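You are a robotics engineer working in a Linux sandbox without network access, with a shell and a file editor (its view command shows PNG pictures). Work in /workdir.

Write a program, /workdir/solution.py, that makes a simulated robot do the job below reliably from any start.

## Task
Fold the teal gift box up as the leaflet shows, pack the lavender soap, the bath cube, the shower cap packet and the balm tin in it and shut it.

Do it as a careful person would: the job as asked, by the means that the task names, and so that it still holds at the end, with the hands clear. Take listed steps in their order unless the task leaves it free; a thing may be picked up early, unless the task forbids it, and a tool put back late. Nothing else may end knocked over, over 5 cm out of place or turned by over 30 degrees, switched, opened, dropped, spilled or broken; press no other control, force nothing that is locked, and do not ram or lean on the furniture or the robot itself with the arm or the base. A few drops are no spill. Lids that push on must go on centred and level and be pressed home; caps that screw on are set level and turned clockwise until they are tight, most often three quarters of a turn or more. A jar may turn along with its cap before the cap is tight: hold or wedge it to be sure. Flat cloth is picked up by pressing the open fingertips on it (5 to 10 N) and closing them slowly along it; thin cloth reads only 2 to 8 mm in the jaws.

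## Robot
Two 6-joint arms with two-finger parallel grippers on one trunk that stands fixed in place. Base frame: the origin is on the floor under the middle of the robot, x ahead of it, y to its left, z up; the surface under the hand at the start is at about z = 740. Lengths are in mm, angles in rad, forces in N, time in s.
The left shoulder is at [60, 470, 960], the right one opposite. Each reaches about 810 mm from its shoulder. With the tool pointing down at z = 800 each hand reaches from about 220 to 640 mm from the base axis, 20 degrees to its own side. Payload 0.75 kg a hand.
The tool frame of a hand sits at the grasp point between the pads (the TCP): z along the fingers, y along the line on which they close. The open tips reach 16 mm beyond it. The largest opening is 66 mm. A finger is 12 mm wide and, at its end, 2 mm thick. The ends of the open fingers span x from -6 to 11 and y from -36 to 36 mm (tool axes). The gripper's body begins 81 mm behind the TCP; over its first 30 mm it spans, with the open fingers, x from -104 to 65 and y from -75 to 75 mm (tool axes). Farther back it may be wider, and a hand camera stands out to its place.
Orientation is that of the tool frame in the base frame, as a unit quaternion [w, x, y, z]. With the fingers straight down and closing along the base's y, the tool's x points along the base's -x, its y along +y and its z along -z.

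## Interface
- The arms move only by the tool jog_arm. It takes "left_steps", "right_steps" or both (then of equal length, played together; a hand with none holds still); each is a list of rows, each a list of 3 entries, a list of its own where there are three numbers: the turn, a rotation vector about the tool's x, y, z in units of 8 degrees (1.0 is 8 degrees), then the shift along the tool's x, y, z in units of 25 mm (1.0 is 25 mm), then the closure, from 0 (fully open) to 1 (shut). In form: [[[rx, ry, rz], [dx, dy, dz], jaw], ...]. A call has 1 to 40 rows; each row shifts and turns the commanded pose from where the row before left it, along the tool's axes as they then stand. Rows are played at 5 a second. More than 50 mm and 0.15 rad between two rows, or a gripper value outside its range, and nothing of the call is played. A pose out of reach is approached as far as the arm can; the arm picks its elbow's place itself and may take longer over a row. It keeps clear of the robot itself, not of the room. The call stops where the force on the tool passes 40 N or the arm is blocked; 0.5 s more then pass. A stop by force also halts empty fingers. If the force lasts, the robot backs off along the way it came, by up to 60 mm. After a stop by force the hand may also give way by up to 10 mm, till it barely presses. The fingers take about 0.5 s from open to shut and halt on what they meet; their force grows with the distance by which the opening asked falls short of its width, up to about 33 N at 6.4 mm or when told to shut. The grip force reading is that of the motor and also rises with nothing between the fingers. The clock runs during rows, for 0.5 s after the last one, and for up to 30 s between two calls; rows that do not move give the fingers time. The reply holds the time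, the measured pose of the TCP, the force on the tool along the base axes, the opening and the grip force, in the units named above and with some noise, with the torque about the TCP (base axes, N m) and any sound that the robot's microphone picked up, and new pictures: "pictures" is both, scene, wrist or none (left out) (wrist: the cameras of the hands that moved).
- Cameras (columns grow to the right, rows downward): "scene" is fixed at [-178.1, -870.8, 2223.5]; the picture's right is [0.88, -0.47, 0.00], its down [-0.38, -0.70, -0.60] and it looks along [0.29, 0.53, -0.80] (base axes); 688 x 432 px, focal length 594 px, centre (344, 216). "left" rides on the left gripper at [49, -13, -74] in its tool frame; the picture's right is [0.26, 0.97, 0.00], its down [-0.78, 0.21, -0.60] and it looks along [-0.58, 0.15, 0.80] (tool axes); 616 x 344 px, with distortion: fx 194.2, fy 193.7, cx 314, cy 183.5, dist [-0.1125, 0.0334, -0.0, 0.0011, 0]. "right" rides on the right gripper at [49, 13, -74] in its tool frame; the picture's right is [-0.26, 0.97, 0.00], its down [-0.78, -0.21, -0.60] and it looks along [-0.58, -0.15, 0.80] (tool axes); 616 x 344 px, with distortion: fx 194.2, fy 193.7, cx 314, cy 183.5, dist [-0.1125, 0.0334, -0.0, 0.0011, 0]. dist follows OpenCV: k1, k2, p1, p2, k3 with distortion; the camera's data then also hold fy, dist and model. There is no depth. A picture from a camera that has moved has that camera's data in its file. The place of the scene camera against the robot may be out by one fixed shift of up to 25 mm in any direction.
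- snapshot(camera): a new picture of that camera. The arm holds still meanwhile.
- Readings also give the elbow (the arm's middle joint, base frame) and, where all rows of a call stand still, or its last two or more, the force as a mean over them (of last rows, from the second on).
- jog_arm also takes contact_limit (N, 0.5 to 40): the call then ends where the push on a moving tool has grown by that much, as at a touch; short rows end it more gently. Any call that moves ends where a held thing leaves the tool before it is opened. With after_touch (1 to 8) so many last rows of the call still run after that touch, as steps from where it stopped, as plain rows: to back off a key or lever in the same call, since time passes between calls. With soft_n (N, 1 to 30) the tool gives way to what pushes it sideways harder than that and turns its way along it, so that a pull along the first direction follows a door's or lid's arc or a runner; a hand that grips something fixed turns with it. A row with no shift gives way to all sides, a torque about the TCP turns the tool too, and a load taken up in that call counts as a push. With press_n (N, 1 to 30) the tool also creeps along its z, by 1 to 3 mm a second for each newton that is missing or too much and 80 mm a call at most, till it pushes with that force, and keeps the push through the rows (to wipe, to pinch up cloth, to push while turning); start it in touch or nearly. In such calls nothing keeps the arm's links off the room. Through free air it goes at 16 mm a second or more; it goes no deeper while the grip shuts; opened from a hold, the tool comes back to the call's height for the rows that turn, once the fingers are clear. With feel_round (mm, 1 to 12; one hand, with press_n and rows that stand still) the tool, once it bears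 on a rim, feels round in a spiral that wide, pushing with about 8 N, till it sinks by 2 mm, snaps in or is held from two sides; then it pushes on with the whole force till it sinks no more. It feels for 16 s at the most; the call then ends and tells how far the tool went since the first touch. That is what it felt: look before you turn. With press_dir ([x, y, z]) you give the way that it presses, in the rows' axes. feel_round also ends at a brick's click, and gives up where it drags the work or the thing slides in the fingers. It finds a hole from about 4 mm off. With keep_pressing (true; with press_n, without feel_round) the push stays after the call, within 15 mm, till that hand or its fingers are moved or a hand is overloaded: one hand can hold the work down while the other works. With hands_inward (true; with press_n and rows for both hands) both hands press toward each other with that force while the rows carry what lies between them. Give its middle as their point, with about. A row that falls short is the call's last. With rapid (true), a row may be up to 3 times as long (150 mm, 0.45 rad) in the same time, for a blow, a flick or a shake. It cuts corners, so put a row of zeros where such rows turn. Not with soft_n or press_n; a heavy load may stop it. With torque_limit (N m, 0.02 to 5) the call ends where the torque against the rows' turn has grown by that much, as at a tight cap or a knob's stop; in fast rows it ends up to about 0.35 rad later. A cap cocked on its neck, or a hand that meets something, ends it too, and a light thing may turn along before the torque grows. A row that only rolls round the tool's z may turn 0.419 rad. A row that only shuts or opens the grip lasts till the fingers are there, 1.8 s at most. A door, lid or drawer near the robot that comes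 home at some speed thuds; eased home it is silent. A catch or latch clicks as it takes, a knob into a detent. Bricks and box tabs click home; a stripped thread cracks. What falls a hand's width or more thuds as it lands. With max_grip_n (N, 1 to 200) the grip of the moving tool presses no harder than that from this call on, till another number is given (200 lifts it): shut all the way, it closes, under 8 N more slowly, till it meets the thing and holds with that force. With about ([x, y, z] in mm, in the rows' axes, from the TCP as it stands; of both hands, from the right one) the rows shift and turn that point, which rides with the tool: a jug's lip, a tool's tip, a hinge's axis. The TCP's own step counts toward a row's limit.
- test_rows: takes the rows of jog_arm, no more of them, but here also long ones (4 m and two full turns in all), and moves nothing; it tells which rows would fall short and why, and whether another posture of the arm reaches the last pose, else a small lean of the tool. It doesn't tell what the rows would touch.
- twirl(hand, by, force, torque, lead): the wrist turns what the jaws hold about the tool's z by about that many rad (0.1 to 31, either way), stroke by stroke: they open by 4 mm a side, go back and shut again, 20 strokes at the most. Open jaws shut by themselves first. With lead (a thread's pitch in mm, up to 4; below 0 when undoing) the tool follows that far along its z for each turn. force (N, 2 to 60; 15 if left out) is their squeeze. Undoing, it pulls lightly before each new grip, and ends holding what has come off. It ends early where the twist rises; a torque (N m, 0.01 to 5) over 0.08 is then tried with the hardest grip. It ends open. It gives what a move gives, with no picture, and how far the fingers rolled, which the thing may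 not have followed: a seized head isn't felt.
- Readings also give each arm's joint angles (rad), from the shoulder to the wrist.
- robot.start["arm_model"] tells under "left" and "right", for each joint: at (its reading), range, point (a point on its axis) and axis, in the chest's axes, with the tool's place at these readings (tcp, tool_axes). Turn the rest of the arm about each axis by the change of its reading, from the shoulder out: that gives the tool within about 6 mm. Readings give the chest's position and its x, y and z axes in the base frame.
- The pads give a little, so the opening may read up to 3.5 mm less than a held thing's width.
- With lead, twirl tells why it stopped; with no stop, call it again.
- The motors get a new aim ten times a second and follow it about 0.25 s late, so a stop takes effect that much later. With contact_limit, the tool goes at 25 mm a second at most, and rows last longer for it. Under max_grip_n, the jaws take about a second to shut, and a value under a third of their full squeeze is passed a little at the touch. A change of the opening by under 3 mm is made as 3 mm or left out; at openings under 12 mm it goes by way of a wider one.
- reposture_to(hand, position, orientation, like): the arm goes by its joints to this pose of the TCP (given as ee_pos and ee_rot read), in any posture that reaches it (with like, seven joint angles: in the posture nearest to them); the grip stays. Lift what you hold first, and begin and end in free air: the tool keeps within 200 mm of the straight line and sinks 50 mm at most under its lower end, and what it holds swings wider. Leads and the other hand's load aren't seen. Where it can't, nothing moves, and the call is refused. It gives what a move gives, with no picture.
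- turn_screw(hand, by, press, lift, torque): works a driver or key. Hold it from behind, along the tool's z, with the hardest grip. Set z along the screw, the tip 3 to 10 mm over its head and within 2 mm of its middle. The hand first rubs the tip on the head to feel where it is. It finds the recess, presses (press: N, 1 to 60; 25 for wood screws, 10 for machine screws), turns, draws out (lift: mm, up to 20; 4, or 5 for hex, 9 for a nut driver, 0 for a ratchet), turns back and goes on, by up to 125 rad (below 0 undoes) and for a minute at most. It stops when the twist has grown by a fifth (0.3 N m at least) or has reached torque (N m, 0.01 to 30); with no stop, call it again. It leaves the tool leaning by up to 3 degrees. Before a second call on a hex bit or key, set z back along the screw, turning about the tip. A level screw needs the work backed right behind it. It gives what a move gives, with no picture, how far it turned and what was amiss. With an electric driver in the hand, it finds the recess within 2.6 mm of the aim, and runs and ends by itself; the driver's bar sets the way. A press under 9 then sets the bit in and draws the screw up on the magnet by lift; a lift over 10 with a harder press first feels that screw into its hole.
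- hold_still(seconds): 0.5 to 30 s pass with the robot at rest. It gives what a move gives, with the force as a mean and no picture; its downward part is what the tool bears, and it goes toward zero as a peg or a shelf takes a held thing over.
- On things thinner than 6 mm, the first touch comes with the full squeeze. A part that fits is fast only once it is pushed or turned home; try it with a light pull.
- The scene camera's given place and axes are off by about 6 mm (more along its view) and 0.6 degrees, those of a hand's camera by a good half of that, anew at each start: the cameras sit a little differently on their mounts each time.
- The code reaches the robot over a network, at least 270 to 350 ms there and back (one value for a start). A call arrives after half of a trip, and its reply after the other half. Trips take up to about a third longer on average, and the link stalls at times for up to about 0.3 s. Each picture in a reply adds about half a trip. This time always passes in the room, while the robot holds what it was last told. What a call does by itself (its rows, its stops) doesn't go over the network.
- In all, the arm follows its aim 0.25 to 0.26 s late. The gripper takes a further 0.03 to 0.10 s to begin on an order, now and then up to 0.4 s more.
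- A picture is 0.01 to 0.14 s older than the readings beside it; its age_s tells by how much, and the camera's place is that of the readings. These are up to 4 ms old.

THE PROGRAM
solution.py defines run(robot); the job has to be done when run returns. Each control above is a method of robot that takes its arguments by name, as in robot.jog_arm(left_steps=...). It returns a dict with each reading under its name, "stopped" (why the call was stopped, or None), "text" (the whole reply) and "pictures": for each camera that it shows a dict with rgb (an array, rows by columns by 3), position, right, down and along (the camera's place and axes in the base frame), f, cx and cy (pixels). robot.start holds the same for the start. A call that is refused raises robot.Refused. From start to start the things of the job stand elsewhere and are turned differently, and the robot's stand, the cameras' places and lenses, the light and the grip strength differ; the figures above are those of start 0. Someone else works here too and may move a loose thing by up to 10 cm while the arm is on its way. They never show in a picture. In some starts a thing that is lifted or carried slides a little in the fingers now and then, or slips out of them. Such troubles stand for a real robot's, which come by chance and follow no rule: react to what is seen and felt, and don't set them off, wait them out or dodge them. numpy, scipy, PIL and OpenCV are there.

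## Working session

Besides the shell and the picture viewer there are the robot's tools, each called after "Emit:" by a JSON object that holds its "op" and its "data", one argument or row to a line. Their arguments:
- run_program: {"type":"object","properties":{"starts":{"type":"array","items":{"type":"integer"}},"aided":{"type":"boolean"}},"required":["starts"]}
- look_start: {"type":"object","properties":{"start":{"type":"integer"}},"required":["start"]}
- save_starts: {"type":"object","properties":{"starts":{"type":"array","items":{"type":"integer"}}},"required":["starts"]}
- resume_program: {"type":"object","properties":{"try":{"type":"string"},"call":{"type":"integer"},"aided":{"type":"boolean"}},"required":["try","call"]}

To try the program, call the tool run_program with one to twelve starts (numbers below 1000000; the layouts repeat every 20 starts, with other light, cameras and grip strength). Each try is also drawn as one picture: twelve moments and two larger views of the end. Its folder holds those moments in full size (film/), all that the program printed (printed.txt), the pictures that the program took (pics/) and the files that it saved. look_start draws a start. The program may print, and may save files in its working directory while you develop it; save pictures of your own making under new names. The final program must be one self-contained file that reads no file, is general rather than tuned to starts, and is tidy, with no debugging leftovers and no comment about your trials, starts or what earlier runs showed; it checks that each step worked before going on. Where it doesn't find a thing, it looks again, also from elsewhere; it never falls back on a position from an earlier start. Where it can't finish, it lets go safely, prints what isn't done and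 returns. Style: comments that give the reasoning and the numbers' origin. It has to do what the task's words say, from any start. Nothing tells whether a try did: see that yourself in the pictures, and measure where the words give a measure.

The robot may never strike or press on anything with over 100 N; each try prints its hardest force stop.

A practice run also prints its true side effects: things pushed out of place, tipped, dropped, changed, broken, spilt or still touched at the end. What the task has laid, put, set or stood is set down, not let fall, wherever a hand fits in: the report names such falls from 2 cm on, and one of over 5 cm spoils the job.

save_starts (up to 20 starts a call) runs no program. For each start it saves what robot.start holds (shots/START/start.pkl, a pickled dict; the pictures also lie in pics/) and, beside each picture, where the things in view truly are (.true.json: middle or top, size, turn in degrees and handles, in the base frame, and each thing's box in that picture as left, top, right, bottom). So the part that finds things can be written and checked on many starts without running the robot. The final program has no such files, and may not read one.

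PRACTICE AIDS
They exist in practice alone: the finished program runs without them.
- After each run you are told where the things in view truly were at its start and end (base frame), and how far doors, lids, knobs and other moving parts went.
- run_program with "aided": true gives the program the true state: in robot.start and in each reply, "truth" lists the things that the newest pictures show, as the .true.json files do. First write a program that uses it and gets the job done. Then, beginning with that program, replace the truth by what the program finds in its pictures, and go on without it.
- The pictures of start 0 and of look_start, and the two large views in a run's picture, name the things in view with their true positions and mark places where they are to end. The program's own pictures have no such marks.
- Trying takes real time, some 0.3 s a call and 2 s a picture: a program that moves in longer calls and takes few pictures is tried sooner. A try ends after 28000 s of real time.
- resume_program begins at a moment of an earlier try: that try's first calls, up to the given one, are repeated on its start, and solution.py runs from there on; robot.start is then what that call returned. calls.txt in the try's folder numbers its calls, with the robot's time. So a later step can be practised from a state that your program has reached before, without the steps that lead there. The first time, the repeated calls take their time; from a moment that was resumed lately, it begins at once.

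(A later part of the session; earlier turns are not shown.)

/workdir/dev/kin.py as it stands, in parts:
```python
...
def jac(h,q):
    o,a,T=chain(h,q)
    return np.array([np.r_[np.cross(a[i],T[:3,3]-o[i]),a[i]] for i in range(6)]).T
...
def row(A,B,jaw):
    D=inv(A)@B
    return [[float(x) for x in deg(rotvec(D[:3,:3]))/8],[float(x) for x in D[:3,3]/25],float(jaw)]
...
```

```bash
cd /workdir; mkdir -p src; cat > src/10_geom.py <<'E'
import numpy as np
import cv2
from scipy.optimize import least_squares
from scipy.spatial.transform import Rotation

rad, deg = np.radians, np.degrees
HANDS = ('left', 'right')
TABLE_Z = 740.0


class Failed(Exception):
    """A step could not be done; the text says which."""


# --------------------------------------------------------------------------
# Rigid transforms (4 x 4, mm)
# --------------------------------------------------------------------------
def Rx(a):
    c, s = np.cos(a), np.sin(a)
    return np.array([[1, 0, 0], [0, c, -s], [0, s, c]])


def Ry(a):
    c, s = np.cos(a), np.sin(a)
    return np.array([[c, 0, s], [0, 1, 0], [-s, 0, c]])


def Rz(a):
    c, s = np.cos(a), np.sin(a)
    return np.array([[c, -s, 0], [s, c, 0], [0, 0, 1]])


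def rotm(v):
    return cv2.Rodrigues(np.asarray(v, float))[0]


def rotvec(R):
    return Rotation.from_matrix(R).as_rotvec()


def frame(R=None, p=(0, 0, 0)):
    T = np.eye(4)
    T[:3, 3] = p
    if R is not None:
        T[:3, :3] = R
    return T


def inv(T):
    return frame(T[:3, :3].T, -T[:3, :3].T @ T[:3, 3])


def apply(T, P):
    return np.asarray(P, float) @ T[:3, :3].T + T[:3, 3]


def twist(x):
    """Small motion from six numbers: turn (mrad), shift (mm)."""
    return frame(rotm(np.asarray(x[:3]) / 1000), x[3:6])


def untwist(T):
    return np.r_[rotvec(T[:3, :3]) * 1000, T[:3, 3]]


def shifted(T, d):
    return frame(T[:3, :3], T[:3, 3] + np.asarray(d, float))


def blend(A, B, u):
    R = A[:3, :3] @ rotm(rotvec(A[:3, :3].T @ B[:3, :3]) * u)
    return frame(R, A[:3, 3] + (B[:3, 3] - A[:3, 3]) * u)


def apart(A, B):
    """Distance (mm) and angle (rad) between two poses."""
    cos = (np.trace(A[:3, :3].T @ B[:3, :3]) - 1) / 2
    return np.linalg.norm(A[:3, 3] - B[:3, 3]), np.arccos(np.clip(cos, -1, 1))


def unit(v):
    v = np.asarray(v, float)
    return v / (np.linalg.norm(v, axis=-1, keepdims=True) + 1e-12)


def wrap(a):
    return (a + np.pi) % (2 * np.pi) - np.pi


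def yaw_of(T):
    return np.arctan2(T[1, 0], T[0, 0])


def on_table(x, y, yaw):
    return frame(Rz(yaw), (x, y, TABLE_Z))


# --------------------------------------------------------------------------
# Arm kinematics.  Lengths and ranges are those of robot.start["arm_model"],
# turned back to zero angles; the unused third joint is left out.
# --------------------------------------------------------------------------
UPPER_ARM = np.array([59.5, 0, 300.0])
FOREARM, WRIST_TO_TCP = 300.0, 199.8
Q_LOW = np.array([-3.054, -1.815, 0.035, -3.054, -1.832, -3.054])
Q_HIGH = np.array([3.054, 1.2217, 3.106, 3.054, 2.199, 3.054])
SHOULDER = {'left': np.array([60.0, 470, 960]), 'right': np.array([60.0, -470, 960])}
JOINT_SIGN = {'left': np.array([-1, 1, 1, -1, 1, -1]), 'right': np.ones(6)}
DOWN = np.diag([-1.0, 1, -1])


def chain(hand, q):
    """A point on each joint's axis, the axes, and the tool's pose."""
    R0 = Rz(q[0])
    R1 = R0 @ Ry(q[1])
    R2 = R1 @ Ry(q[2])
    R3 = R2 @ Rz(q[3])
    R4 = R3 @ Ry(q[4])
    R5 = R4 @ Rz(q[5])
    S = SHOULDER[hand]
    E = S + R1 @ UPPER_ARM
    W = E + R2[:, 2] * FOREARM
    axes = np.array([R0[:, 2], R0[:, 1], R0[:, 1], R2[:, 2], R3[:, 1], R4[:, 2]])
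    return np.array([S, S, E, W, W, W]), axes, frame(R5, W + R5[:, 2] * WRIST_TO_TCP)


def fk(hand, q):
    return chain(hand, q)[2]


def levers(hand, q):
    """Motion of the TCP (mm) per rad of each joint, 3 x 6."""
    points, axes, T = chain(hand, q)
    return np.cross(axes, T[:3, 3] - points).T


def ik(hand, T, near):
    """Elbow-up joint angles for a pose, with the wrist nearest to `near`; None beyond reach."""
    W = T[:3, 3] - WRIST_TO_TCP * T[:3, 2] - SHOULDER[hand]
    r = np.hypot(W[0], W[1])
    upper, kink = np.hypot(UPPER_ARM[0], UPPER_ARM[2]), np.arctan2(UPPER_ARM[0], UPPER_ARM[2])
    cos = (r * r + W[2] ** 2 - upper ** 2 - FOREARM ** 2) / (2 * upper * FOREARM)
    if abs(cos) > 1:
        return None
    bend = np.arccos(cos)
    q0 = np.arctan2(W[1], W[0])
    q1 = np.arctan2(r, W[2]) - np.arctan2(FOREARM * np.sin(bend), upper + FOREARM * cos) - kink
    M = (Rz(q0) @ Ry(q1 + bend + kink)).T @ T[:3, :3]
    a, b, c = np.arctan2(M[1, 2], M[0, 2]), np.arccos(np.clip(M[2, 2], -1, 1)), np.arctan2(M[2, 1], -M[2, 0])
    wrists = [near[3:] + wrap(np.array(w) - near[3:]) for w in ([a, b, c], [a + np.pi, -b, c + np.pi])]
    return np.r_[q0, q1, bend + kink, min(wrists, key=lambda w: np.abs(w - near[3:]).sum())]


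def in_range(q, margin=0.0):
    return q is not None and bool(np.all(q >= Q_LOW + margin) and np.all(q <= Q_HIGH - margin))


def gravity_torque(hand, q):
    """Rough load on each joint (N m) from typical link masses (kg); it sets friction and sag."""
    points, axes, T = chain(hand, q)
    S, E, W = points[1:4]
    links = [(0.8, S + (E - S) * 0.7, 1), (0.32, E + (W - E) * 0.35, 2), (0.41, E + (W - E) * 0.83, 3),
             (0.12, W + T[:3, 2] * 45, 4), (0.85, W + T[:3, 2] * 105 - T[:3, 0] * 25, 5)]
    torque = np.zeros(6)
    for mass, centre, last in links:
        arm = (centre - points)[:last + 1]
        torque[:last + 1] += 9.81e-3 * mass * (arm[:, 0] * axes[:last + 1, 1] - arm[:, 1] * axes[:last + 1, 0])
    return torque

E
cat > src/20_motion.py <<'E'

# --------------------------------------------------------------------------
# Motion.  All poses here are true ones: the readings plus the joint offsets
# that the calibration finds.
# --------------------------------------------------------------------------
STIFFNESS = np.array([43.0, 265, 227, 10, 37, 10])     # N m / rad of the joints
ROW_TIME = 0.2


class Arm:
    def __init__(self, name, reply):
        self.name = name
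        self.offset = np.zeros(6)       # true minus read joint angles
        self.mount = np.eye(4)          # true camera against the camera as given
        self.trim = np.zeros(6)         # learnt rest error of the joints
        self.jaw = 0.0
        self.force = np.zeros(3)        # push on the work that the aim includes
        self.read(reply)
        self.aim = self.q.copy()        # what the motors were last told
        self.goal = self.pose           # where the tool is meant to be

    def read(self, reply):
        coarse = np.array(reply[self.name + '_joint angles'])[[0, 1, 3, 4, 5, 6]] * JOINT_SIGN[self.name]
        # The position is given more finely than the angles, so it corrects them.
        J = levers(self.name, coarse)
        miss = np.array(reply[self.name + '_ee_pos']) - fk(self.name, coarse)[:3, 3]
        self.q = coarse + J.T @ np.linalg.solve(J @ J.T + 1e4 * np.eye(3), miss)
        self.width = reply[self.name + '_width']
        self.felt = np.array(reply[self.name + '_ft_force'])

    @property
    def pose(self):
        return fk(self.name, self.q + self.offset)

    def joints(self, T, near=None):
        """Joint readings at which the tool truly has pose T."""
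        q = ik(self.name, T, (self.q if near is None else near) + self.offset)
        return None if q is None else q - self.offset

    def aim_for(self, q, way, force):
        """The aim that brings the soft joints to q, moving in direction `way` (-1..1 each).

        Sag and dead band (mrad) were fitted to the rest errors after free moves."""
        g = gravity_torque(self.name, q)
        sag = np.array([0, 2.7 * g[1] - 14, 1, 8.5 * g[3], 4 * g[4] - 1.4, 0]) / 1000
        band = np.array([2.5, 6.5 + 1.5 * abs(g[1]), 7.5, 3.3, 5.2, 5]) / 1000
        push = levers(self.name, q).T @ force / 1000 / STIFFNESS
        return np.clip(q - sag - self.trim + way * band + push, Q_LOW + 0.003, Q_HIGH - 0.003)


class Path:
    """Way points for one hand; a step is (pose, jaw, force), and one step makes one row."""

    def __init__(self, arm):
        self.arm = arm
        self.steps = []
        self.end = (arm.goal, arm.jaw, arm.force)

    def to(self, T=None, speed=60.0, jaw=None, force=None, rows=None):
        """Straight on to T, at `speed` mm/s (a rad of turn counts as 200 mm)."""
        A, jaw0, force0 = self.end
        T = A if T is None else T
        jaw = jaw0 if jaw is None else jaw
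        force = force0 if force is None else np.asarray(force, float)
        length, angle = apart(A, T)
        n = rows or max(1, int(np.ceil(max(length, 200 * angle) / (speed * ROW_TIME))))
        for u in np.arange(1, n + 1) / n:
            self.steps.append((blend(A, T, u), jaw0 + (jaw - jaw0) * u, force0 + (force - force0) * u))
        self.end = self.steps[-1]
        return self

    def through(self, poses, speed=60.0):
        for T in poses:
            self.to(T, speed)
        return self

    def by(self, shift, speed=60.0, **more):
        return self.to(shifted(self.end[0], shift), speed, **more)

    def wait(self, rows):
        return self.to(rows=rows)


class Rig:
    def __init__(self, robot):
        self.robot = robot
        self.reply = robot.start
        self.arms = {h: Arm(h, robot.start) for h in HANDS}

    def take(self, reply):
        self.reply = reply
        for arm in self.arms.values():
            arm.read(reply)

    def aims(self, path, rows):
        """Joint aims and jaw values for a path, drawn out to `rows` rows."""
        arm = path.arm
        steps = path.steps + [path.end] * (rows - len(path.steps))
        q, way, out = arm.q, np.zeros(6), []
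        for T, jaw, force in steps:
            new = arm.joints(T, q)
            if not in_range(new):
                raise Failed('the %s hand cannot reach %s' % (arm.name, T[:3, 3].round()))
            way = np.clip(way + (new - q) / 0.002, -1, 1)
            q = new
            out.append((arm.aim_for(q, way, force), jaw))
        # Two rows let the joints arrive; the last takes the friction lead off, so they do not creep on.
        return out + [out[-1]] * 2 + [(arm.aim_for(q, 0, force), jaw)], q, way

    def play(self, *paths, pictures='none', learn=False):
        """Play paths of one or both hands together."""
        rows = max(len(p.steps) for p in paths)
        plans = [self.aims(p, rows) for p in paths]
        table = []      # per row, for each hand: (row, joint aim)
        last = [p.arm.aim for p in paths]
        for k in range(rows + 3):
            new = [plan[0][k] for plan in plans]
            moves = [apart(fk(p.arm.name, a), fk(p.arm.name, b)) for p, a, (b, _) in zip(paths, last, new)]
            parts = int(max(max(d / 45, a / 0.135) for d, a in moves)) + 1     # limits of one row
            for i in range(parts):
                line = []
                for p, a, (b, jaw) in zip(paths, last, new):
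                    q0, q1 = a + (b - a) * i / parts, a + (b - a) * (i + 1) / parts
                    D = inv(fk(p.arm.name, q0)) @ fk(p.arm.name, q1)
                    line.append(([(deg(rotvec(D[:3, :3])) / 8).tolist(), (D[:3, 3] / 25).tolist(),
                                  float(np.clip(jaw, 0, 1))], q1))
                table.append(line)
            last = [b for b, _ in new]
        for k in range(0, len(table), 40):
            part = table[k:k + 40]
            steps = {p.arm.name + '_steps': [line[i][0] for line in part] for i, p in enumerate(paths)}
            self.take(self.robot.jog_arm(pictures=pictures if k + 40 >= len(table) else 'none', **steps))
            if self.reply['stopped'] or any('out of reach' in key for key in self.reply):
                for p in paths:
                    p.arm.aim, p.arm.goal, p.arm.force = p.arm.q.copy(), p.arm.pose, np.zeros(3)
                raise Failed('a move was cut short: %s' % (self.reply['stopped'] or self.reply['text']))
        for p, (aims, q, way) in zip(paths, plans):
            arm = p.arm
            arm.aim = aims[-1][0]
            arm.goal, arm.jaw, arm.force = p.end
            if learn:
                arm.trim += 0.25 * np.clip(arm.q - q, -0.012, 0.012) * (np.abs(way) > 0.99)

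    def settle(self, *arms, within=1.0, tries=5):
        """Nudge hands that stand in free air until the readings are on the goal."""
        for _ in range(tries):
            off = [a for a in arms if apart(a.pose, a.goal)[0] > within]
            if not off:
                break
            self.play(*[Path(a).wait(1) for a in off], learn=True)

    def swing(self, arm, T, jaw=None, speed=150.0):
        """A path to T that is straight in the joints, for long moves in free air."""
        q0, q1 = arm.joints(arm.goal), ik(arm.name, T, np.array([0, 0, 0, 0, 1.2, 0]))
        if q1 is None:
            raise Failed('the %s hand cannot reach %s' % (arm.name, T[:3, 3].round()))
        path = Path(arm)
        path.end = (arm.goal, arm.jaw if jaw is None else jaw, np.zeros(3))
        q0 = q0 + arm.offset
        n = int(np.abs((q1 - q0) * [550, 550, 400, 200, 200, 170]).max() / (speed * ROW_TIME)) + 1
        for u in np.arange(1, n + 1) / n:
            path.to(fk(arm.name, q0 + (q1 - q0) * u), rows=1)
        return path

E
cat > src/30_box.py <<'E'

# --------------------------------------------------------------------------
# The box, as rigid panels on hinges.  Box frame: origin on the table under
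# the middle of the floor, +y toward the lid.  Outlines (mm) were measured on
# the flat blank; names end in + or - for the side in x.
# --------------------------------------------------------------------------
CARD = 1.9


def _panels():
    def both(half):
        return half + [(-x, y) for x, y in half[::-1]]

    # name: (parent, point on the hinge, axis about which it folds up, outline)
    table = {
        'floor': (None, (0, 0), (1, 0), both([(96, -79.5), (96, 79.5)])),
        'front': ('floor', (0, -79.5), (-1, 0), both([(95.5, -131.5), (95.5, -79.5)])),
        'top': ('front', (0, -131.5), (-1, 0), both([(94, -136.5), (94, -131.5)])),
        'inner': ('top', (0, -136.5), (-1, 0), both([(91, -187.5), (93.7, -136.5)])),
        'back': ('floor', (0, 79.5), (1, 0), both([(95.5, 79.5), (95.5, 131.5)])),
        'lid': ('back', (0, 131.5), (1, 0), both([(93, 131.5), (93, 283.6)])),
        'flap': ('lid', (0, 283.6), (1, 0), both([(88.2, 283.6), (76.6, 328)])),
    }
    for s, tag in ((1, '+'), (-1, '-')):
        def mirrored(points):
            return [(s * x, y) for x, y in points][::s]

        table['side' + tag] = ('floor', (96 * s, 0), (0, -s), mirrored([(96, -77), (148, -77), (148, 77), (96, 77)]))
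        table['ear_f' + tag] = ('side' + tag, (122 * s, -77), (-1, 0), mirrored(
            [(98, -137.8), (136.6, -137.8), (146.6, -117.6), (146.6, -77), (98, -77)]))
        table['ear_b' + tag] = ('side' + tag, (122 * s, 77), (1, 0), mirrored(
            [(98, 77), (146.6, 77), (146.6, 113.7), (136.6, 133.8), (98, 133.8)]))
        table['wing' + tag] = ('lid', (93 * s, 208), (0, -s), mirrored(
            [(93, 135.6), (108.2, 141.2), (123, 157.8), (137.5, 184.8), (137.5, 261.1), (93, 278.8)]))
    return {name: (parent, np.r_[point, CARD / 2], np.r_[axis, 0.0], np.array(outline, float))
            for name, (parent, point, axis, outline) in table.items()}


PANELS = _panels()
NAMES = list(PANELS)
CREASES = NAMES[1:]


class Box:
    """Pose of the floor and the angle (degrees) of each crease."""

    def __init__(self, pose, angles=None):
        self.pose = pose
        self.angles = dict.fromkeys(CREASES, 0.0)
        self.angles.update(angles or {})

    def but(self, changes=None, pose=None):
        return Box(self.pose if pose is None else pose, {**self.angles, **(changes or {})})

    def frames(self):
        """For each panel, the transform from its place in the flat blank to the base frame."""
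        out = {'floor': self.pose}
        for name in CREASES:
            parent, point, axis, _ = PANELS[name]
            R = rotm(axis * rad(self.angles[name]))
            out[name] = out[parent] @ frame(R, point - R @ point)
        return out


def _edge_samples(step=6.0):
    """Points along the panels' rims: panel, point, outward direction, and whether it is a hinge."""
    rows = []
    hinges = [(NAMES.index(n), NAMES.index(PANELS[n][0]), PANELS[n][1][:2], PANELS[n][2][:2]) for n in CREASES]
    for i, name in enumerate(NAMES):
        outline = PANELS[name][3]
        for a, b in zip(outline, np.roll(outline, -1, 0)):
            length = np.linalg.norm(b - a)
            if length < 8:
                continue
            d = (b - a) / length
            mate = -1
            for child, parent, point, axis in hinges:
                if i in (child, parent) and abs(d @ axis) > 0.999 and abs((a - point) @ [-d[1], d[0]]) < 0.1:
                    mate = child + parent - i
            for u in np.linspace(3, length - 3, int(length / step) + 1):
                p = a + d * u
                tab = name == 'inner' and p[1] < -187 and 36 < abs(p[0]) < 72
                rows.append((i, p[0], p[1] - 2 * tab, d[1], -d[0], mate))
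    rows = np.array(rows)
    zero = np.zeros((len(rows), 1))
    return rows[:, 0].astype(int), np.hstack([rows[:, 1:3], zero + CARD / 2]), np.hstack([rows[:, 3:5], zero]), \
        rows[:, 5].astype(int)


RIM_PANEL, RIM_POINT, RIM_OUT, RIM_MATE = _edge_samples()


def panel_hits(frames, origin, rays):
    """Distance along each ray to each panel (inf where it misses), rays x panels."""
    out = np.full((len(rays), len(NAMES)), np.inf)
    for i, name in enumerate(NAMES):
        back = inv(frames[name])
        o, d = apply(back, origin), rays @ back[:3, :3].T
        t = (CARD / 2 - o[2]) / np.where(np.abs(d[:, 2]) < 1e-9, 1e-9, d[:, 2])
        p = o[:2] + t[:, None] * d[:, :2]
        outline = PANELS[name][3]
        edge = np.roll(outline, -1, 0) - outline
        normal = np.c_[edge[:, 1], -edge[:, 0]]
        inside = np.all(p @ normal.T <= (outline * normal).sum(1), 1) & (t > 0)
        out[inside, i] = t[inside]
    return out

E
cat > src/40_vision.py <<'E'

# --------------------------------------------------------------------------
# Pictures
# --------------------------------------------------------------------------
class View:
    """One picture with its camera; `pose` is the camera's (x right, y down, z along)."""

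    def __init__(self, name, data):
        self.name = name
        self.rgb = data['rgb']
        self.f = np.array([data['f'], data.get('fy', data['f'])])
        self.centre = np.array([data['cx'], data['cy']]) - 0.5     # pixel middles are whole numbers
        self.dist = np.array(data.get('dist', np.zeros(5)), float)
        U, _, V = np.linalg.svd(np.array([data['right'], data['down'], data['along']]).T)
        self.given = self.pose = frame(U @ V, data['position'])
        image = self.rgb.astype(np.float32)
        self.red, self.green = image[..., 0].copy(), image[..., 1].copy()
        r, g, b = cv2.split(cv2.GaussianBlur(image, (0, 0), 0.7))
        teal = (g - r > 0.25 * g + 5) & (b > 0.6 * g) & (b < 1.45 * g)
        dark = (np.maximum(np.maximum(r, g), b) < 70) & ~teal       # the robot
        self.teal, self.dark = teal.astype(np.float32), dark.astype(np.float32)
        self.light = 1 - self.teal - self.dark

    def project(self, P, pose=None):
        """Pixels of points, and which of them are in the picture."""
        X = apply(inv(self.pose if pose is None else pose), P)
        z = np.maximum(X[..., 2], 1e-3)
        x, y = X[..., 0] / z, X[..., 1] / z
        r2 = x * x + y * y
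        k1, k2, p1, p2, k3 = self.dist
        gain = 1 + r2 * (k1 + r2 * (k2 + r2 * k3))
        uv = np.stack([x * gain + 2 * p1 * x * y + p2 * (r2 + 2 * x * x),
                       y * gain + p1 * (r2 + 2 * y * y) + 2 * p2 * x * y], -1) * self.f + self.centre
        size = np.array(self.rgb.shape[1::-1])
        return np.clip(uv, -1e4, 1e4), (X[..., 2] > 10) & np.all((uv > 1) & (uv < size - 2), -1)

    def sample(self, image, uv, outside=0.0):
        uv = uv.astype(np.float32)
        if uv.ndim == 2:
            return self.sample(image, uv[:, None], outside)[:, 0]
        return cv2.remap(image, uv[..., 0], uv[..., 1], cv2.INTER_LINEAR, borderValue=outside)


class Rims:
    """The rim points of a box that a view should show, and where the picture has them."""

    def __init__(self, view, box, reach, pose=None):
        pose = view.pose if pose is None else pose
        frames = box.frames()
        F = np.array([frames[n] for n in NAMES])[RIM_PANEL]
        P = np.einsum('nij,nj->ni', F[:, :3, :3], RIM_POINT) + F[:, :3, 3]
        out, face = np.einsum('nij,nj->ni', F[:, :3, :3], RIM_OUT), F[:, :3, 2]
        along = np.cross(face, out)
        ray = P - pose[:3, 3]
        depth = np.linalg.norm(ray, axis=1)
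        # `away` is across the line of sight and off the panel; the outer of the card's two faces makes the edge.
        away = unit(np.cross(along, ray))
        away *= np.where((away * out).sum(1) < 0, -1, 1)[:, None]
        lift = np.sign((face * away).sum(1)) * CARD / 2
        P = P + face * lift[:, None]
        pixel = depth / view.f[0]
        hits = panel_hits(frames, pose[:3, 3], unit(P + away * (2.5 * pixel)[:, None] - pose[:3, 3]))
        hidden = panel_hits(frames, pose[:3, 3], unit(P - away * (1.5 * pixel)[:, None] - pose[:3, 3]))
        hidden[np.arange(len(P)), RIM_PANEL] = np.inf
        uv, seen = view.project(P, pose)
        keep = seen & np.isinf(hits.min(1)) & (hidden.min(1) > depth - 4)
        self.view, self.panel = view, RIM_PANEL[keep]
        self.local = RIM_POINT[keep] + np.outer(lift[keep], [0, 0, 1])
        P, uv = P[keep], uv[keep]
        tangent = unit(view.project(P + along[keep] * 0.5, pose)[0] - uv)
        n = np.c_[tangent[:, 1], -tangent[:, 0]]
        self.normal = n * np.sign(((view.project(P + away[keep] * 0.5, pose)[0] - uv) * n).sum(1))[:, None]
        self.expected = len(P)
        self.found = uv
        if len(P):
            self.search(uv, reach)

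    def search(self, uv, reach):
        """Look along each normal for the step from teal to a light background."""
        view = self.view
        s = np.arange(-reach - 3, reach + 3.01, 0.5)
        line = uv[:, None] + s[None, :, None] * self.normal[:, None]
        red = view.sample(view.red, line, np.nan)
        fits = (view.sample(view.teal, line)[:, :-12] > 0.5) & (view.sample(view.light, line)[:, 12:] > 0.5)
        step = np.nan_to_num(red[:, 8:-4] - red[:, 4:-8])
        s = s[6:-6]
        k = np.argmax(step * fits * np.exp(-0.5 * (s / reach) ** 2), 1)
        i = np.arange(len(k))
        good = fits[i, k] & (step[i, k] > 25) & (k > 0) & (k < len(s) - 1)
        k = np.clip(k, 1, len(s) - 2)
        a, b, c = step[i, k - 1], step[i, k], step[i, k + 1]
        # Blur draws the step 0.2 px into the darker card.
        d = s[k] + 0.5 * np.clip(0.5 * (a - c) / np.minimum(a - 2 * b + c, -1e-6), -1, 1) + 0.2
        self.found = (uv + d[:, None] * self.normal)[good]
        self.panel, self.local, self.normal = self.panel[good], self.local[good], self.normal[good]

    def misses(self, frames, pose=None):
        """Pixels by which the model's rims lie outside those found."""
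        F = np.array([frames[n] for n in NAMES])[self.panel]
        P = np.einsum('nij,nj->ni', F[:, :3, :3], self.local) + F[:, :3, 3]
        return ((self.view.project(P, pose)[0] - self.found) * self.normal).sum(1)


def locate_camera(view, box, reaches):
    """Camera pose that lays the box's rims on the picture, its weight matrix, and the points that agree."""
    pose, frames = view.pose, box.frames()
    loose = np.array([100, 100, 100, 20, 20, 20.0])     # mrad, mm: only there to keep poor views solvable
    for reach in reaches:
        rims = Rims(view, box, reach, pose)
        if len(rims.found) < 25:
            return pose, np.zeros((6, 6)), 0
        fit = least_squares(lambda x: np.r_[rims.misses(frames, pose @ twist(x)), x / loose * reach / 10],
                            np.zeros(6), loss='cauchy', f_scale=reach / 6, x_scale=loose, max_nfev=12)
        pose = pose @ twist(fit.x)
    return pose, fit.jac[:-6].T @ fit.jac[:-6], int((np.abs(fit.fun[:-6]) < 0.7).sum())


def find_blank(views, cell=4.0):
    """Rough pose of the flat blank: its outline is tried at every turn against the teal on the table."""
    xs, ys = np.arange(-100, 1000, cell), np.arange(-800, 800, cell)
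    grid = np.stack([*np.meshgrid(xs, ys), np.full((len(ys), len(xs)), TABLE_Z)], -1)
    vote = np.zeros(grid.shape[:2], np.float32)
    for view in views:
        uv, seen = view.project(grid)
        vote += seen * view.sample(view.teal - view.light, uv) * (1.0 if view.name == 'scene' else 0.3)
    half, best = int(370 / cell), (-np.inf,)
    vote = cv2.copyMakeBorder(vote, half, half, half, half, cv2.BORDER_CONSTANT, value=0)
    for yaw in rad(np.arange(0, 360, 3.0)):
        shape = np.zeros((2 * half + 1,) * 2, np.uint8)
        for *_, outline in PANELS.values():
            cv2.fillConvexPoly(shape, np.int32(np.round(outline @ Rz(yaw)[:2, :2].T / cell + half)), 1)
        shape = 2.0 * shape - cv2.dilate(shape, np.ones((13, 13)))      # -1 in a band around it
        _, score, _, (i, j) = cv2.minMaxLoc(cv2.matchTemplate(vote, shape.astype(np.float32), cv2.TM_CCORR))
        best = max(best, (score, xs[i], ys[j], yaw))
    return on_table(*best[1:]), best[0] * cell ** 2

E
cat > dev/lib.py <<'E'
import glob,pickle,json,sys,time
for _f in sorted(glob.glob('/workdir/src/[1-8]*.py')): exec(compile(open(_f).read(),_f,'exec'))
np.set_printoptions(precision=1,suppress=True,linewidth=200)
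def start(i):
    s=pickle.load(open(f'/workdir/shots/{i}/start.pkl','rb'))
    if 'pictures' not in s: s['pictures']={k:s[k] for k in('scene','left','right')}
    th={}
    for c in ['scene','left','right']:
        for t in json.load(open(f'/workdir/shots/{i}/pics/000_{c}.true.json'))['things']: th[t['name']]=t
    return s,th
def draw(view,box,k=1,pose=None,col=(0,0,255),im=None):
    if im is None: im=cv2.resize(view.rgb[...,::-1],None,fx=k,fy=k,interpolation=cv2.INTER_CUBIC)
    F=box.frames()
    for n in NAMES:
        O=PANELS[n][3]; P=np.vstack([a+(b-a)*np.linspace(0,1,12)[:,None] for a,b in zip(O,np.roll(O,-1,0))])
        P=apply(F[n],np.c_[P,0*P[:,0]+CARD/2]); uv,ok=view.project(P,pose); uv=np.int32(((uv+.5)*k-.5)*8)
        for i in range(len(P)-1):
            if ok[i] and ok[i+1]: cv2.line(im,tuple(map(int,uv[i])),tuple(map(int,uv[i+1])),col,1,cv2.LINE_AA,3)
    return im
E
cat > dev/t8.py <<'E'
exec(open('/workdir/dev/lib.py').read())
for i in range(20):
    s,th=start(i); V=[View(n,d) for n,d in s['pictures'].items()]; t=time.time()
    T,sc=find_blank(V); b=th['teal gift box']; t=time.time()-t
    B=Box(on_table(*b['centre'][:2],rad(b['yaw'])))
    print(i,'%.1fs %d'%(t,sc),T[:2,3]-b['centre'][:2],'%.1f'%deg(wrap(yaw_of(T)-rad(b['yaw']))),end=' ')
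    for v in V:
        p,H,n=locate_camera(v,B,(35,25,15,8,4,3) if v.name!='scene' else (20,12,6,3,3)); print(v.name[0],n,Rims(v,B,3,p).expected,untwist(inv(v.pose)@p).round(0),end=' ')
    print()
E
python3 dev/t8.py
```

```text
0 0.3s 183787 [ -3. -10.] -1.0 s 195 287 [ 8. -8.  4. 15.  2.  6.] r 189 237 [ 27.  49. -68.  -7.   6.  -1.] l 90 145 [-32.  44. -68.  -7.  -6.  -1.] 
1 0.3s 210323 [ -8. -18.] 1.0 s 256 282 [-11.  -4.   2.  -8.   7.  12.] r 137 197 [-24. -16. -50.   1.  -3.   6.] l 193 254 [ 46. -28.   9.   5.   3.  -0.] 
2 0.3s 209826 [-4. 40.] 1.0 s 251 284 [-4. 10. -3.  2. 16.  2.] r 189 213 [ 46.  70.  42.   1.   3. -15.] l 114 142 [-39.  67.  33.  -0.   2.  10.] 
3 0.3s 192773 [17. -1.] 0.0 s 199 288 [  6.   4. -13.   9.  11.   4.] r 234 290 [-38.  17. -26.   2.  -2.   3.] l 187 244 [ 34. -12.  47.   6.   6.  -5.] 
4 0.3s 145828 [16. 10.] -1.0 s 185 281 [ 7.  9. -1.  3. 13. 18.] r 171 195 [-35.  23. -59.  -3.  -0.   2.] l 83 160 [-27.  -6. -10.  -2.  -0.   2.] 
5 0.3s 242866 [10.  1.] -1.0 s 269 279 [ -1. -10.  -5.   0.   3.   7.] r 230 284 [ -20.   74. -101.   -8.    1.   -0.] l 137 187 [-10. -19.  10.   4.   3.   1.] 
6 0.3s 228842 [  6. -20.] 2.0 s 257 284 [-1.  4.  8. -1. 12. -4.] r 110 162 [-24. -35.  88.   8.  -3.   5.] l 142 171 [-8. -2. 21.  3. -3. -1.] 
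7 0.3s 223160 [ 7. 19.] -1.0 s 256 281 [ 0.  0. -9. -3. 13. 17.] r 139 237 [  6. -30.  29.   5.   5.  -2.] l 141 179 [87. -7. 28.  9.  7. -0.] 
8 0.3s 235335 [ 12. -14.] 1.0 s 271 284 [-3.  2. -2.  5.  8. 13.] r 224 278 [-37.  31. -95.  -1.  -3.  -0.] l 221 283 [ -3.   8. -48.  -2.  -3.   0.] 
9 0.3s 217806 [-15.  -9.] 0.0 s 281 283 [11.  8. 10.  6.  3. -4.] r 227 292 [ -0.  -4. -60.  -1.   4.   6.] l 126 196 [60. 50. -7.  5. 14.  9.] 
10 0.3s 219595 [-4. -8.] -1.0 s 226 287 [ 4. -7. 11.  2.  7. 13.] r 143 188 [-58. -48. -38.  -0.  -6.   8.] l 148 181 [15. 31. 20. -0. 11. -2.] 
11 0.3s 229920 [-1.  4.] 1.0 s 280 284 [ 6. -4.  3.  4. 10.  5.] r 237 291 [-3. -8. 59.  5. -6. -1.] l 92 127 [-80.  49. 101.  -6.  -3.  -0.] 
12 0.3s 229815 [-4. 22.] -1.0 s 269 285 [  2.   1. -12.   8.  11.  -0.] r 223 292 [-26. -41.  -2.   2.   3.   8.] l 87 168 [-13. -12.  51.   0.  -0.   7.] 
13 0.3s 210915 [16. 15.] -1.0 s 214 285 [-2. -7.  1.  2. 10. 10.] r 192 239 [-26. -76.   2.   3.  -2.  -1.] l 160 235 [-20.  35.  16.  -1.   3.   1.] 
14 0.3s 223903 [ 4. 31.] -0.0 s 252 283 [-5. -8.  7. 12. 13. 10.] r 217 285 [ 43. -18.  33.  -4.   3. -10.] l 190 264 [ -5. -23.  42.   0.   2.   9.] 
15 0.3s 229079 [ 9. 17.] 2.0 s 262 288 [-5.  5. 16. -6. 12.  2.] r 188 227 [67. 45. 74. -2.  0. -5.] l 121 196 [ 33.  43. -46.   3.   6.  -7.] 
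16 0.3s 222514 [ -8. -11.] -0.0 s 273 282 [14.  6. -2. -4. 12.  7.] r 234 292 [-10. -36.  17.  -0.  -2.  13.] l 160 218 [ -4. -24. -30.   3.   0.   3.] 
17 0.3s 242859 [ 17. -10.] 2.0 s 279 286 [-1. 16. 10. -0.  8.  6.] r 147 179 [ 52.  71. -38.  -8.   1.  -4.] l 153 205 [-28. -21.  57.   3.  -1.   2.] 
18 0.3s 242137 [ 1. -6.] 0.0 s 265 284 [ 2.  3. -1. -4.  6. 14.] r 220 292 [ 36.  29. -20.  -5.   9.   2.] l 174 238 [-25.   8. -32.  -1.  -5.  -1.] 
19 0.3s 230549 [ 8. -3.] -0.0 s 267 281 [ 7.  8. -1. -1. 11. 16.] r 150 225 [43. 10. -9.  1.  4. -9.] l 111 176 [-62.  12. -22.  -4.  -5.  -2.] 
```

```bash
cd /workdir; cat > src/50_calib.py <<'E'

# --------------------------------------------------------------------------
# Calibration.  The flat blank is a large target of known shape, so a few
# pictures of it give each arm's joint offsets and each camera's true mount.
# --------------------------------------------------------------------------
def tool_axes(fingers, camera_side):
    """Orientation with the fingers along one direction and the hand's camera toward another."""
    z = unit(fingers)
    x = unit(np.asarray(camera_side, float) - z * (z @ camera_side))
    return np.array([x, np.cross(z, x), z]).T


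def rest_pose(hand):
    """Up and to the arm's own side, out of the other arm's way."""
    side = np.sign(SHOULDER[hand][1])
    return frame(Rz(-side * rad(35)) @ DOWN, (290, side * 330, 960))


def calibration_poses(hand, target, count):
    """Poses above the table that show `target` and tell most about the twelve unknowns of an arm."""
    side = np.sign(SHOULDER[hand][1])
    rng = np.random.default_rng(0)
    options = []
    while len(options) < 150:
        p = np.array([rng.uniform(310, 470), side * rng.uniform(-20, 260), rng.uniform(840, 900)])
        fingers = unit(target + np.r_[rng.uniform(-90, 90, 2), 0] - p)
        spin = rng.uniform(-np.pi, np.pi)
        T = frame(tool_axes(fingers, (np.cos(spin), np.sin(spin), 0)), p)
        q = ik(hand, T, np.array([0, 0, 0, 0, 1.2, 0]))
        if fingers[2] < -0.68 and in_range(q, 0.2) and q[4] > 0.35 and abs(q[3]) < 1.3 and abs(q[5]) < 2:
            J = np.array([untwist(inv(T) @ fk(hand, q + d)) for d in np.eye(6) / 1000]).T
            options.append((q[5], T, np.hstack([J, np.eye(6)]) / np.array([2, 2, 2, 0.5, 0.5, 0.5])[:, None]))
    known = np.diag(1 / np.r_[[60.0] * 6, [6.0] * 3, [4.0] * 3] ** 2)
    chosen = []
    for _ in range(count):
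        best = max(range(len(options)), key=lambda i: np.linalg.slogdet(known + options[i][2].T @ options[i][2])[1])
        chosen.append(options.pop(best))
        known = known + chosen[-1][2].T @ chosen[-1][2]
    return [T for _, T, _ in sorted(chosen, key=lambda c: c[0])]


def solve_calibration(shots, blank):
    """Offsets and mounts of both arms and the blank's pose, from (hand, joints, mount, camera in box frame, weight)."""
    # Spreads as stated for the robot: some degrees a joint; about 0.3 degrees and 4 mm a mount.
    spread = np.r_[np.tile(np.r_[[60.0] * 6, [5.0] * 3, [4.0] * 3], 2), 100, 50, 50]

    def unpack(x):
        pose = on_table(blank[0, 3] + x[25], blank[1, 3] + x[26], yaw_of(blank) + x[24] / 1000)
        return {h: (x[12 * i:12 * i + 6] / 1000, twist(x[12 * i + 6:12 * i + 12])) for i, h in enumerate(HANDS)}, pose

    def errors(x):
        arms, pose = unpack(x)
        return [root @ untwist(inv(pose @ seen) @ fk(h, q + arms[h][0]) @ mount @ arms[h][1])
                for h, q, mount, seen, root in shots]

    fit = least_squares(lambda x: np.concatenate(errors(x) + [x / spread]), np.zeros(27), x_scale=spread,
                        loss='soft_l1', f_scale=2)
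    return (*unpack(fit.x), np.array([np.linalg.norm(e) for e in errors(fit.x)]))


def weight_root(hessian):
    """Whitening for a camera pose: the picture's own doubt (1 px) plus that of the readings (1.5 mrad, 0.4 mm)."""
    cov = np.linalg.inv(hessian + 1e-6 * np.eye(6)) + np.diag([1.5, 1.5, 1.5, 0.4, 0.4, 0.4]) ** 2
    return np.linalg.cholesky(np.linalg.inv(cov)).T

E
cat > src/60_eyes.py <<'E'

class Station(Rig):
    """The robot together with what it knows about its cameras."""

    def __init__(self, robot):
        super().__init__(robot)
        self.scene_pose = None

    def views(self):
        """The pictures of the last reply, with the cameras where they truly are."""
        out = []
        for name, data in self.reply['pictures'].items():
            view = View(name, data)
            if name == 'scene':
                view.pose = view.given if self.scene_pose is None else self.scene_pose
            else:
                arm = self.arms[name]
                view.mount = inv(fk(name, arm.q)) @ view.given
                view.pose = arm.pose @ view.mount @ arm.mount
            out.append(view)
        return out

    def look(self, *cameras):
        views = []
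        for camera in cameras:
            self.take(self.robot.snapshot(camera=camera))
            views += self.views()
        return views

    def rest(self, *hands, jaw=None):
        self.play(*[self.swing(self.arms[h], rest_pose(h), jaw) for h in hands], learn=True)

    def calibrate(self):
        self.rest(*HANDS)
        scene, = self.look('scene')
        blank, _ = find_blank([scene])
        shots = []
        for hand, arm in self.arms.items():
            for T in calibration_poses(hand, apply(blank, (0, 60, 0)), 7):
                self.play(self.swing(arm, T), pictures='wrist', learn=True)
                view, = self.views()
                start = blank if any(s[0] == hand for s in shots) else find_blank([view])[0]
                seen, hessian, count = locate_camera(view, Box(start), (35, 25, 15, 8, 4, 3))
                print('calib', hand, count)
                if count > 60:
                    shots.append((hand, arm.q.copy(), view.mount, inv(start) @ seen, weight_root(hessian)))
                    found, blank, misfit = solve_calibration(shots, blank)
                    arm.offset, arm.mount = found[hand]
                    arm.goal = arm.pose
            self.rest(hand)
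        for hand, arm in self.arms.items():
            arm.offset, arm.mount = found[hand]
            arm.goal = arm.pose
            print(hand, arm.offset * 1000, untwist(arm.mount))
        print('misfit', misfit, 'blank', blank[:2, 3], deg(yaw_of(blank)))
        self.scene_pose = locate_camera(scene, Box(blank), (20, 12, 6, 3, 3))[0]
        return Box(blank)

E
cat > dev/exp2.py <<'E'
import pickle
np.set_printoptions(precision=1,suppress=True,linewidth=200)
def run(robot):
    S=Station(robot); box=S.calibrate(); L,R=S.arms['left'],S.arms['right']
    out=dict(cal={h:(a.offset,a.mount,a.trim) for h,a in S.arms.items()},scene=S.scene_pose,box=box.pose,shots=[])
    rng=np.random.default_rng(0)
    T0=frame(Rz(rad(-45))@Ry(rad(-15))@DOWN,(400,100,830))
    S.play(S.swing(L,T0))
    for i in range(10):
        T=shifted(T0,rng.uniform(-30,30,3)); S.play(Path(L).to(T),learn=True); e=[L.pose[:3,3]-T[:3,3]]
        for k in range(3): S.play(Path(L).wait(1),learn=True); e.append(L.pose[:3,3]-T[:3,3])
        print(*e)
    # the right gripper seen by the left camera
    S.rest('left')
    G=frame(Rz(rad(45))@Ry(rad(-80))@DOWN,(440,-10,850))
    def shot(jaw):
        v,=S.look('left'); out['shots'].append(dict(data=S.reply['pictures']['left'],cam=v.pose,tool=R.pose,w=R.width,own=L.pose))
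    for jaw in (0,1):
      for roll in ((0,45,90,135,180) if jaw==0 else (180,135,90,45,0)):
        G2=G@frame(Rz(rad(roll-90)))
        S.play(S.swing(R,G2,jaw=jaw))
        if (jaw,roll)==(0,0): S.play(S.swing(L,frame(Rz(rad(-45))@Ry(rad(-25))@DOWN,(400,30,965))))
        shot(jaw)
    pickle.dump(out,open('log.pkl','wb'))
E
cat src/[1-8]*.py dev/exp2.py > solution.py
```

```text
(no output)
```

Emit:
{"op": "run_program", "data": {
  "starts": [19]
}}

```text
start 19: the program crashed; ended at 4 s after 2 calls; force stops 0; side effects: none; picture: runs/004_start19/film.png
truly, at the start (base frame, mm): teal gift box middle [440.0, 63.0, 741.0], turned -177.0 degrees; lavender soap middle [318.0, 325.0, 751.0], turned -116.0 degrees; teal gift box inside top [440.0, 62.0, 742.0], turned -177.0 degrees; bath cube middle [569.0, -326.0, 752.0], turned -103.0 degrees; shower cap packet middle [528.0, -432.0, 749.0], turned -101.0 degrees; balm tin middle [582.0, 297.0, 750.0], turned -24.0 degrees; teal gift box right lid wing middle [340.0, -155.0, 741.0], turned to 0.0 degrees (shut 90.0, open 0.0); teal gift box wall top middle [432.0, 197.0, 741.0], turned to -0.0 degrees (shut 90.0, open 0.0); teal gift box right front ear middle [312.0, 162.0, 741.0], turned to -0.0 degrees (shut 90.0, open 0.0); teal gift box front wall middle [434.0, 168.0, 741.0], turned to -0.0 degrees (shut 90.0, open 0.0); teal gift box inner wall middle [430.0, 224.0, 741.0], turned to -0.0 degrees (shut 90.0, open 0.0); teal gift box lid middle [452.0, -145.0, 741.0], turned to 0.0 degrees (shut 90.0, open 0.0); teal gift box lid flap middle [458.0, -242.0, 741.0], turned to 0.0 degrees (shut 90.0, open 0.0); teal gift box right back ear middle [325.0, -49.0, 741.0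], turned to 0.0 degrees (shut 90.0, open 0.0); teal gift box right side middle [318.0, 56.0, 741.0], turned to 0.0 degrees (shut 90.0, open 0.0); teal gift box back wall middle [446.0, -43.0, 741.0], turned to -0.0 degrees (shut 90.0, open 0.0)
truly, at the end (base frame, mm): teal gift box middle [440.0, 63.0, 741.0], turned -177.0 degrees; lavender soap middle [318.0, 325.0, 751.0], turned -116.0 degrees; teal gift box inside top [440.0, 62.0, 742.0], turned -177.0 degrees; bath cube middle [569.0, -326.0, 752.0], turned -103.0 degrees; shower cap packet middle [528.0, -432.0, 749.0], turned -101.0 degrees; balm tin middle [582.0, 297.0, 750.0], turned -24.0 degrees; teal gift box right front ear middle [312.0, 162.0, 741.0], turned to -0.0 degrees (shut 90.0, open 0.0); teal gift box inner wall middle [430.0, 224.0, 741.0], turned to -0.0 degrees (shut 90.0, open 0.0); teal gift box right lid wing middle [340.0, -155.0, 741.0], turned to 0.0 degrees (shut 90.0, open 0.0); teal gift box lid flap middle [458.0, -242.0, 741.0], turned to 0.0 degrees (shut 90.0, open 0.0); teal gift box wall top middle [432.0, 197.0, 741.0], turned to -0.0 degrees (shut 90.0, open 0.0); teal gift box front wall middle [434.0, 168.0, 741.0], turned to -0.0 degrees (shut 90.0, open 0.0); teal gift box lid middle [452.0, -145.0, 741.0], turned to 0.0 degrees (shut 90.0, open 0.0); teal gift box right side middle [318.0, 56.0, 741.0], turned to 0.0 degrees (shut 90.0, open 0.0); teal gift box right back ear middle [325.0, -49.0, 741.0], turned to 0.0 degrees (shut 90.0, open 0.0); teal gift box left front ear middle [555.0, 176.0, 741.0], turned to -0.0 degrees (shut 90.0, open 0.0)
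truly, parts that move: teal gift box right lid wing turns from 90 (shut) to 0 (open) degrees: 0 at the start, 0 to 0 on the way, 0 at the end; teal gift box wall top turns from 90 (shut) to 0 (open) degrees: -0 at the start, -0 to -0 on the way, -0 at the end; teal gift box right front ear turns from 90 (shut) to 0 (open) degrees: -0 at the start, -0 to -0 on the way, -0 at the end; teal gift box front wall turns from 90 (shut) to 0 (open) degrees: -0 at the start, -0 to -0 on the way, -0 at the end; teal gift box inner wall turns from 90 (shut) to 0 (open) degrees: -0 at the start, -0 to -0 on the way, -0 at the end; teal gift box lid turns from 90 (shut) to 0 (open) degrees: 0 at the start, 0 to 0 on the way, 0 at the end; teal gift box lid flap turns from 90 (shut) to 0 (open) degrees: 0 at the start, 0 to 0 on the way, 0 at the end; teal gift box right back ear turns from 90 (shut) to 0 (open) degrees: 0 at the start, 0 to 0 on the way, 0 at the end
Traceback (most recent call last):
  File "solution.py", line 702, in run
    S=Station(robot); box=S.calibrate(); L,R=S.arms['left'],S.arms['right']
                          ~~~~~~~~~~~^^
  File "solution.py", line 675, in calibrate
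    scene, = self.look('scene')
             ~~~~~~~~~^^^^^^^^^
  File "solution.py", line 666, in look
    self.take(self.robot.snapshot(camera=camera))
    ~~~~~~~~~^^^^^^^^^^^^^^^^^^^^^^^^^^^^^^^^^^^^
  File "solution.py", line 261, in take
    arm.read(reply)
    ~~~~~~~~^^^^^^^
  File "solution.py", line 191, in read
    coarse = np.array(reply[self.name + '_joint angles'])[[0, 1, 3, 4, 5, 6]] * JOINT_SIGN[self.name]
                      ~~~~~^^^^^^^^^^^^^^^^^^^^^^^^^^^^^
KeyError: 'left_joint angles'
```

```bash
cd /workdir; python3 - <<'E'
import re
s=open('src/60_eyes.py').read()
a=s.index('    def __init__'); b=s.index('    def rest(')
s=s[:a]+'''    def __init__(self, robot):
        super().__init__(robot)
        self.scene_pose = None
        self.mounts = {h: inv(fk(h, self.arms[h].q)) @ View(h, self.picture(h)).given for h in HANDS}

    def picture(self, camera):
        return self.robot.snapshot(camera=camera)['pictures'][camera]

    def look(self, *cameras):
        """New pictures, with the cameras where they truly are."""
        views = [View(name, self.picture(name)) for name in cameras]
        for view in views:
            if view.name != 'scene':
                arm = self.arms[view.name]
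                view.q = ik(arm.name, view.given @ inv(self.mounts[arm.name]), arm.q)
                view.pose = fk(arm.name, view.q + arm.offset) @ self.mounts[arm.name] @ arm.mount
            elif self.scene_pose is not None:
                view.pose = self.scene_pose
        return views

'''+s[b:]
s=s.replace("pictures='wrist', learn=True)\n                view, = self.views()","learn=True)\n                view, = self.look(hand)").replace("arm.q.copy(), view.mount","view.q, self.mounts[hand]")
open('src/60_eyes.py','w').write(s)
s=open('dev/exp2.py').read()
s=s.replace("data=S.reply['pictures']['left']","view=dict(rgb=v.rgb,f=v.f,centre=v.centre,dist=v.dist)")
open('dev/exp2.py','w').write(s)
E
cat src/[1-8]*.py dev/exp2.py > solution.py
```

```text
(no output)
```

Emit:
{"op": "run_program", "data": {
  "starts": [19],
  "aided": true
}}

```text
start 19: the program ran to its end; ended at 230 s after 98 calls; force stops 0; side effects: none; picture: runs/005_start19/film.png
truly, at the start (base frame, mm): teal gift box middle [440.0, 63.0, 741.0], turned -177.0 degrees; lavender soap middle [318.0, 325.0, 751.0], turned -116.0 degrees; teal gift box inside top [440.0, 62.0, 742.0], turned -177.0 degrees; bath cube middle [569.0, -326.0, 752.0], turned -103.0 degrees; shower cap packet middle [528.0, -432.0, 749.0], turned -101.0 degrees; balm tin middle [582.0, 297.0, 750.0], turned -24.0 degrees; teal gift box right lid wing middle [340.0, -155.0, 741.0], turned to 0.0 degrees (shut 90.0, open 0.0); teal gift box wall top middle [432.0, 197.0, 741.0], turned to -0.0 degrees (shut 90.0, open 0.0); teal gift box right front ear middle [312.0, 162.0, 741.0], turned to -0.0 degrees (shut 90.0, open 0.0); teal gift box front wall middle [434.0, 168.0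, 741.0], turned to -0.0 degrees (shut 90.0, open 0.0); teal gift box inner wall middle [430.0, 224.0, 741.0], turned to -0.0 degrees (shut 90.0, open 0.0); teal gift box lid middle [452.0, -145.0, 741.0], turned to 0.0 degrees (shut 90.0, open 0.0); teal gift box lid flap middle [458.0, -242.0, 741.0], turned to 0.0 degrees (shut 90.0, open 0.0); teal gift box right back ear middle [325.0, -49.0, 741.0], turned to 0.0 degrees (shut 90.0, open 0.0); teal gift box right side middle [318.0, 56.0, 741.0], turned to 0.0 degrees (shut 90.0, open 0.0); teal gift box back wall middle [446.0, -43.0, 741.0], turned to -0.0 degrees (shut 90.0, open 0.0)
truly, at the end (base frame, mm): teal gift box middle [440.0, 63.0, 741.0], turned -177.0 degrees; lavender soap middle [318.0, 325.0, 751.0], turned -116.0 degrees; teal gift box inside top [440.0, 62.0, 742.0], turned -177.0 degrees; bath cube middle [569.0, -326.0, 752.0], turned -103.0 degrees; shower cap packet middle [528.0, -432.0, 749.0], turned -101.0 degrees; balm tin middle [582.0, 297.0, 750.0], turned -24.0 degrees; teal gift box back wall middle [446.0, -43.0, 741.0], turned to -0.0 degrees (shut 90.0, open 0.0); teal gift box right back ear middle [325.0, -49.0, 741.0], turned to 0.0 degrees (shut 90.0, open 0.0); teal gift box left back ear middle [568.0, -35.0, 741.0], turned to 0.0 degrees (shut 90.0, open 0.0); teal gift box right side middle [318.0, 56.0, 741.0], turned to 0.0 degrees (shut 90.0, open 0.0); teal gift box lid middle [452.0, -145.0, 741.0], turned to 0.0 degrees (shut 90.0, open 0.0); teal gift box left side middle [562.0, 70.0, 741.0], turned to 0.0 degrees (shut 90.0, open 0.0); teal gift box front wall middle [434.0, 168.0, 741.0], turned to -0.0 degrees (shut 90.0, open 0.0); teal gift box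 right lid wing middle [340.0, -155.0, 741.0], turned to 0.0 degrees (shut 90.0, open 0.0); teal gift box left lid wing middle [565.0, -142.0, 741.0], turned to 0.0 degrees (shut 90.0, open 0.0); teal gift box wall top middle [432.0, 197.0, 741.0], turned to -0.0 degrees (shut 90.0, open 0.0)
truly, parts that move: teal gift box right lid wing turns from 90 (shut) to 0 (open) degrees: 0 at the start, 0 to 0 on the way, 0 at the end; teal gift box wall top turns from 90 (shut) to 0 (open) degrees: -0 at the start, -0 to -0 on the way, -0 at the end; teal gift box right front ear turns from 90 (shut) to 0 (open) degrees: -0 at the start, -0 to -0 on the way, -0 at the end; teal gift box front wall turns from 90 (shut) to 0 (open) degrees: -0 at the start, -0 to -0 on the way, -0 at the end; teal gift box inner wall turns from 90 (shut) to 0 (open) degrees: -0 at the start, -0 to -0 on the way, -0 at the end; teal gift box lid turns from 90 (shut) to 0 (open) degrees: 0 at the start, 0 to 0 on the way, 0 at the end; teal gift box lid flap turns from 90 (shut) to 0 (open) degrees: 0 at the start, 0 to 0 on the way, 0 at the end; teal gift box right back ear turns from 90 (shut) to 0 (open) degrees: 0 at the start, 0 to 0 on the way, 0 at the end
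calib left 160
calib left 136
calib left 160
calib left 142
calib left 180
calib left 156
calib left 172
calib right 215
calib right 233
calib right 176
calib right 183
calib right 94
calib right 177
calib right 152
left [-32.2   2.6  -1.5  48.8 -36.1 -53.7] [ 0.3  1.4  0.6  0.4  2.6 -1.3]
right [-23.8  -2.8   5.8  35.5  20.6 -32.4] [ 1.2  2.3  1.2  2.6  1.2 -7.5]
misfit [0.7 0.6 0.6 0.5 0.5 0.8 0.9 0.8 0.8 1.2 0.8 0.5 0.5 0.8] blank [441.7  58.1] -177.5583899032467
[ 1.5 -2.1  2.8] [-0.4 -0.1 -0.1] [-0.2 -0.4  0.3] [-0.1  0.1  0.4]
[-0.3  0.5  1. ] [-0.8  0.2  0.5] [ 0.9 -1.3  0.8] [-0.3 -0.4 -0.5]
[-0.8 -0.8  1.1] [-0.  -0.7  0.8] [-0.4 -0.1  0.7] [-0.7 -0.3 -0.8]
[ 0.1 -0.8  1.3] [ 1.2 -0.6  1.2] [-0.4  0.5  0.4] [ 0.2 -0.3  0.3]
[-0.2  0.9 -0.3] [ 1.7 -1.4  2.4] [-0.1  0.3 -1.4] [ 0.3 -0.9  1.1]
[-0.4  0.1 -1.7] [-0.4 -0.8  0.6] [-0.2 -0.1 -0.2] [-0.1 -0.2 -0. ]
[0.2 0.  0.5] [-0.1  0.1 -0.4] [ 0.4 -0.4  0.7] [ 0.5 -0.6  0.8]
[ 0.7 -0.3 -1.5] [-0.4 -0.9 -1. ] [-0.2  0.4 -0.9] [ 0.1 -0.8 -0.4]
[-1.2 -0.   0.2] [-0.4 -0.1  0. ] [-0.4  0.4  0.1] [-0.4  0.   0.3]
[-0.5 -1.4 -0.6] [-0.9 -1.6 -0.5] [-0.4 -0.1  0.4] [-0.2  0.2  1.1]
```

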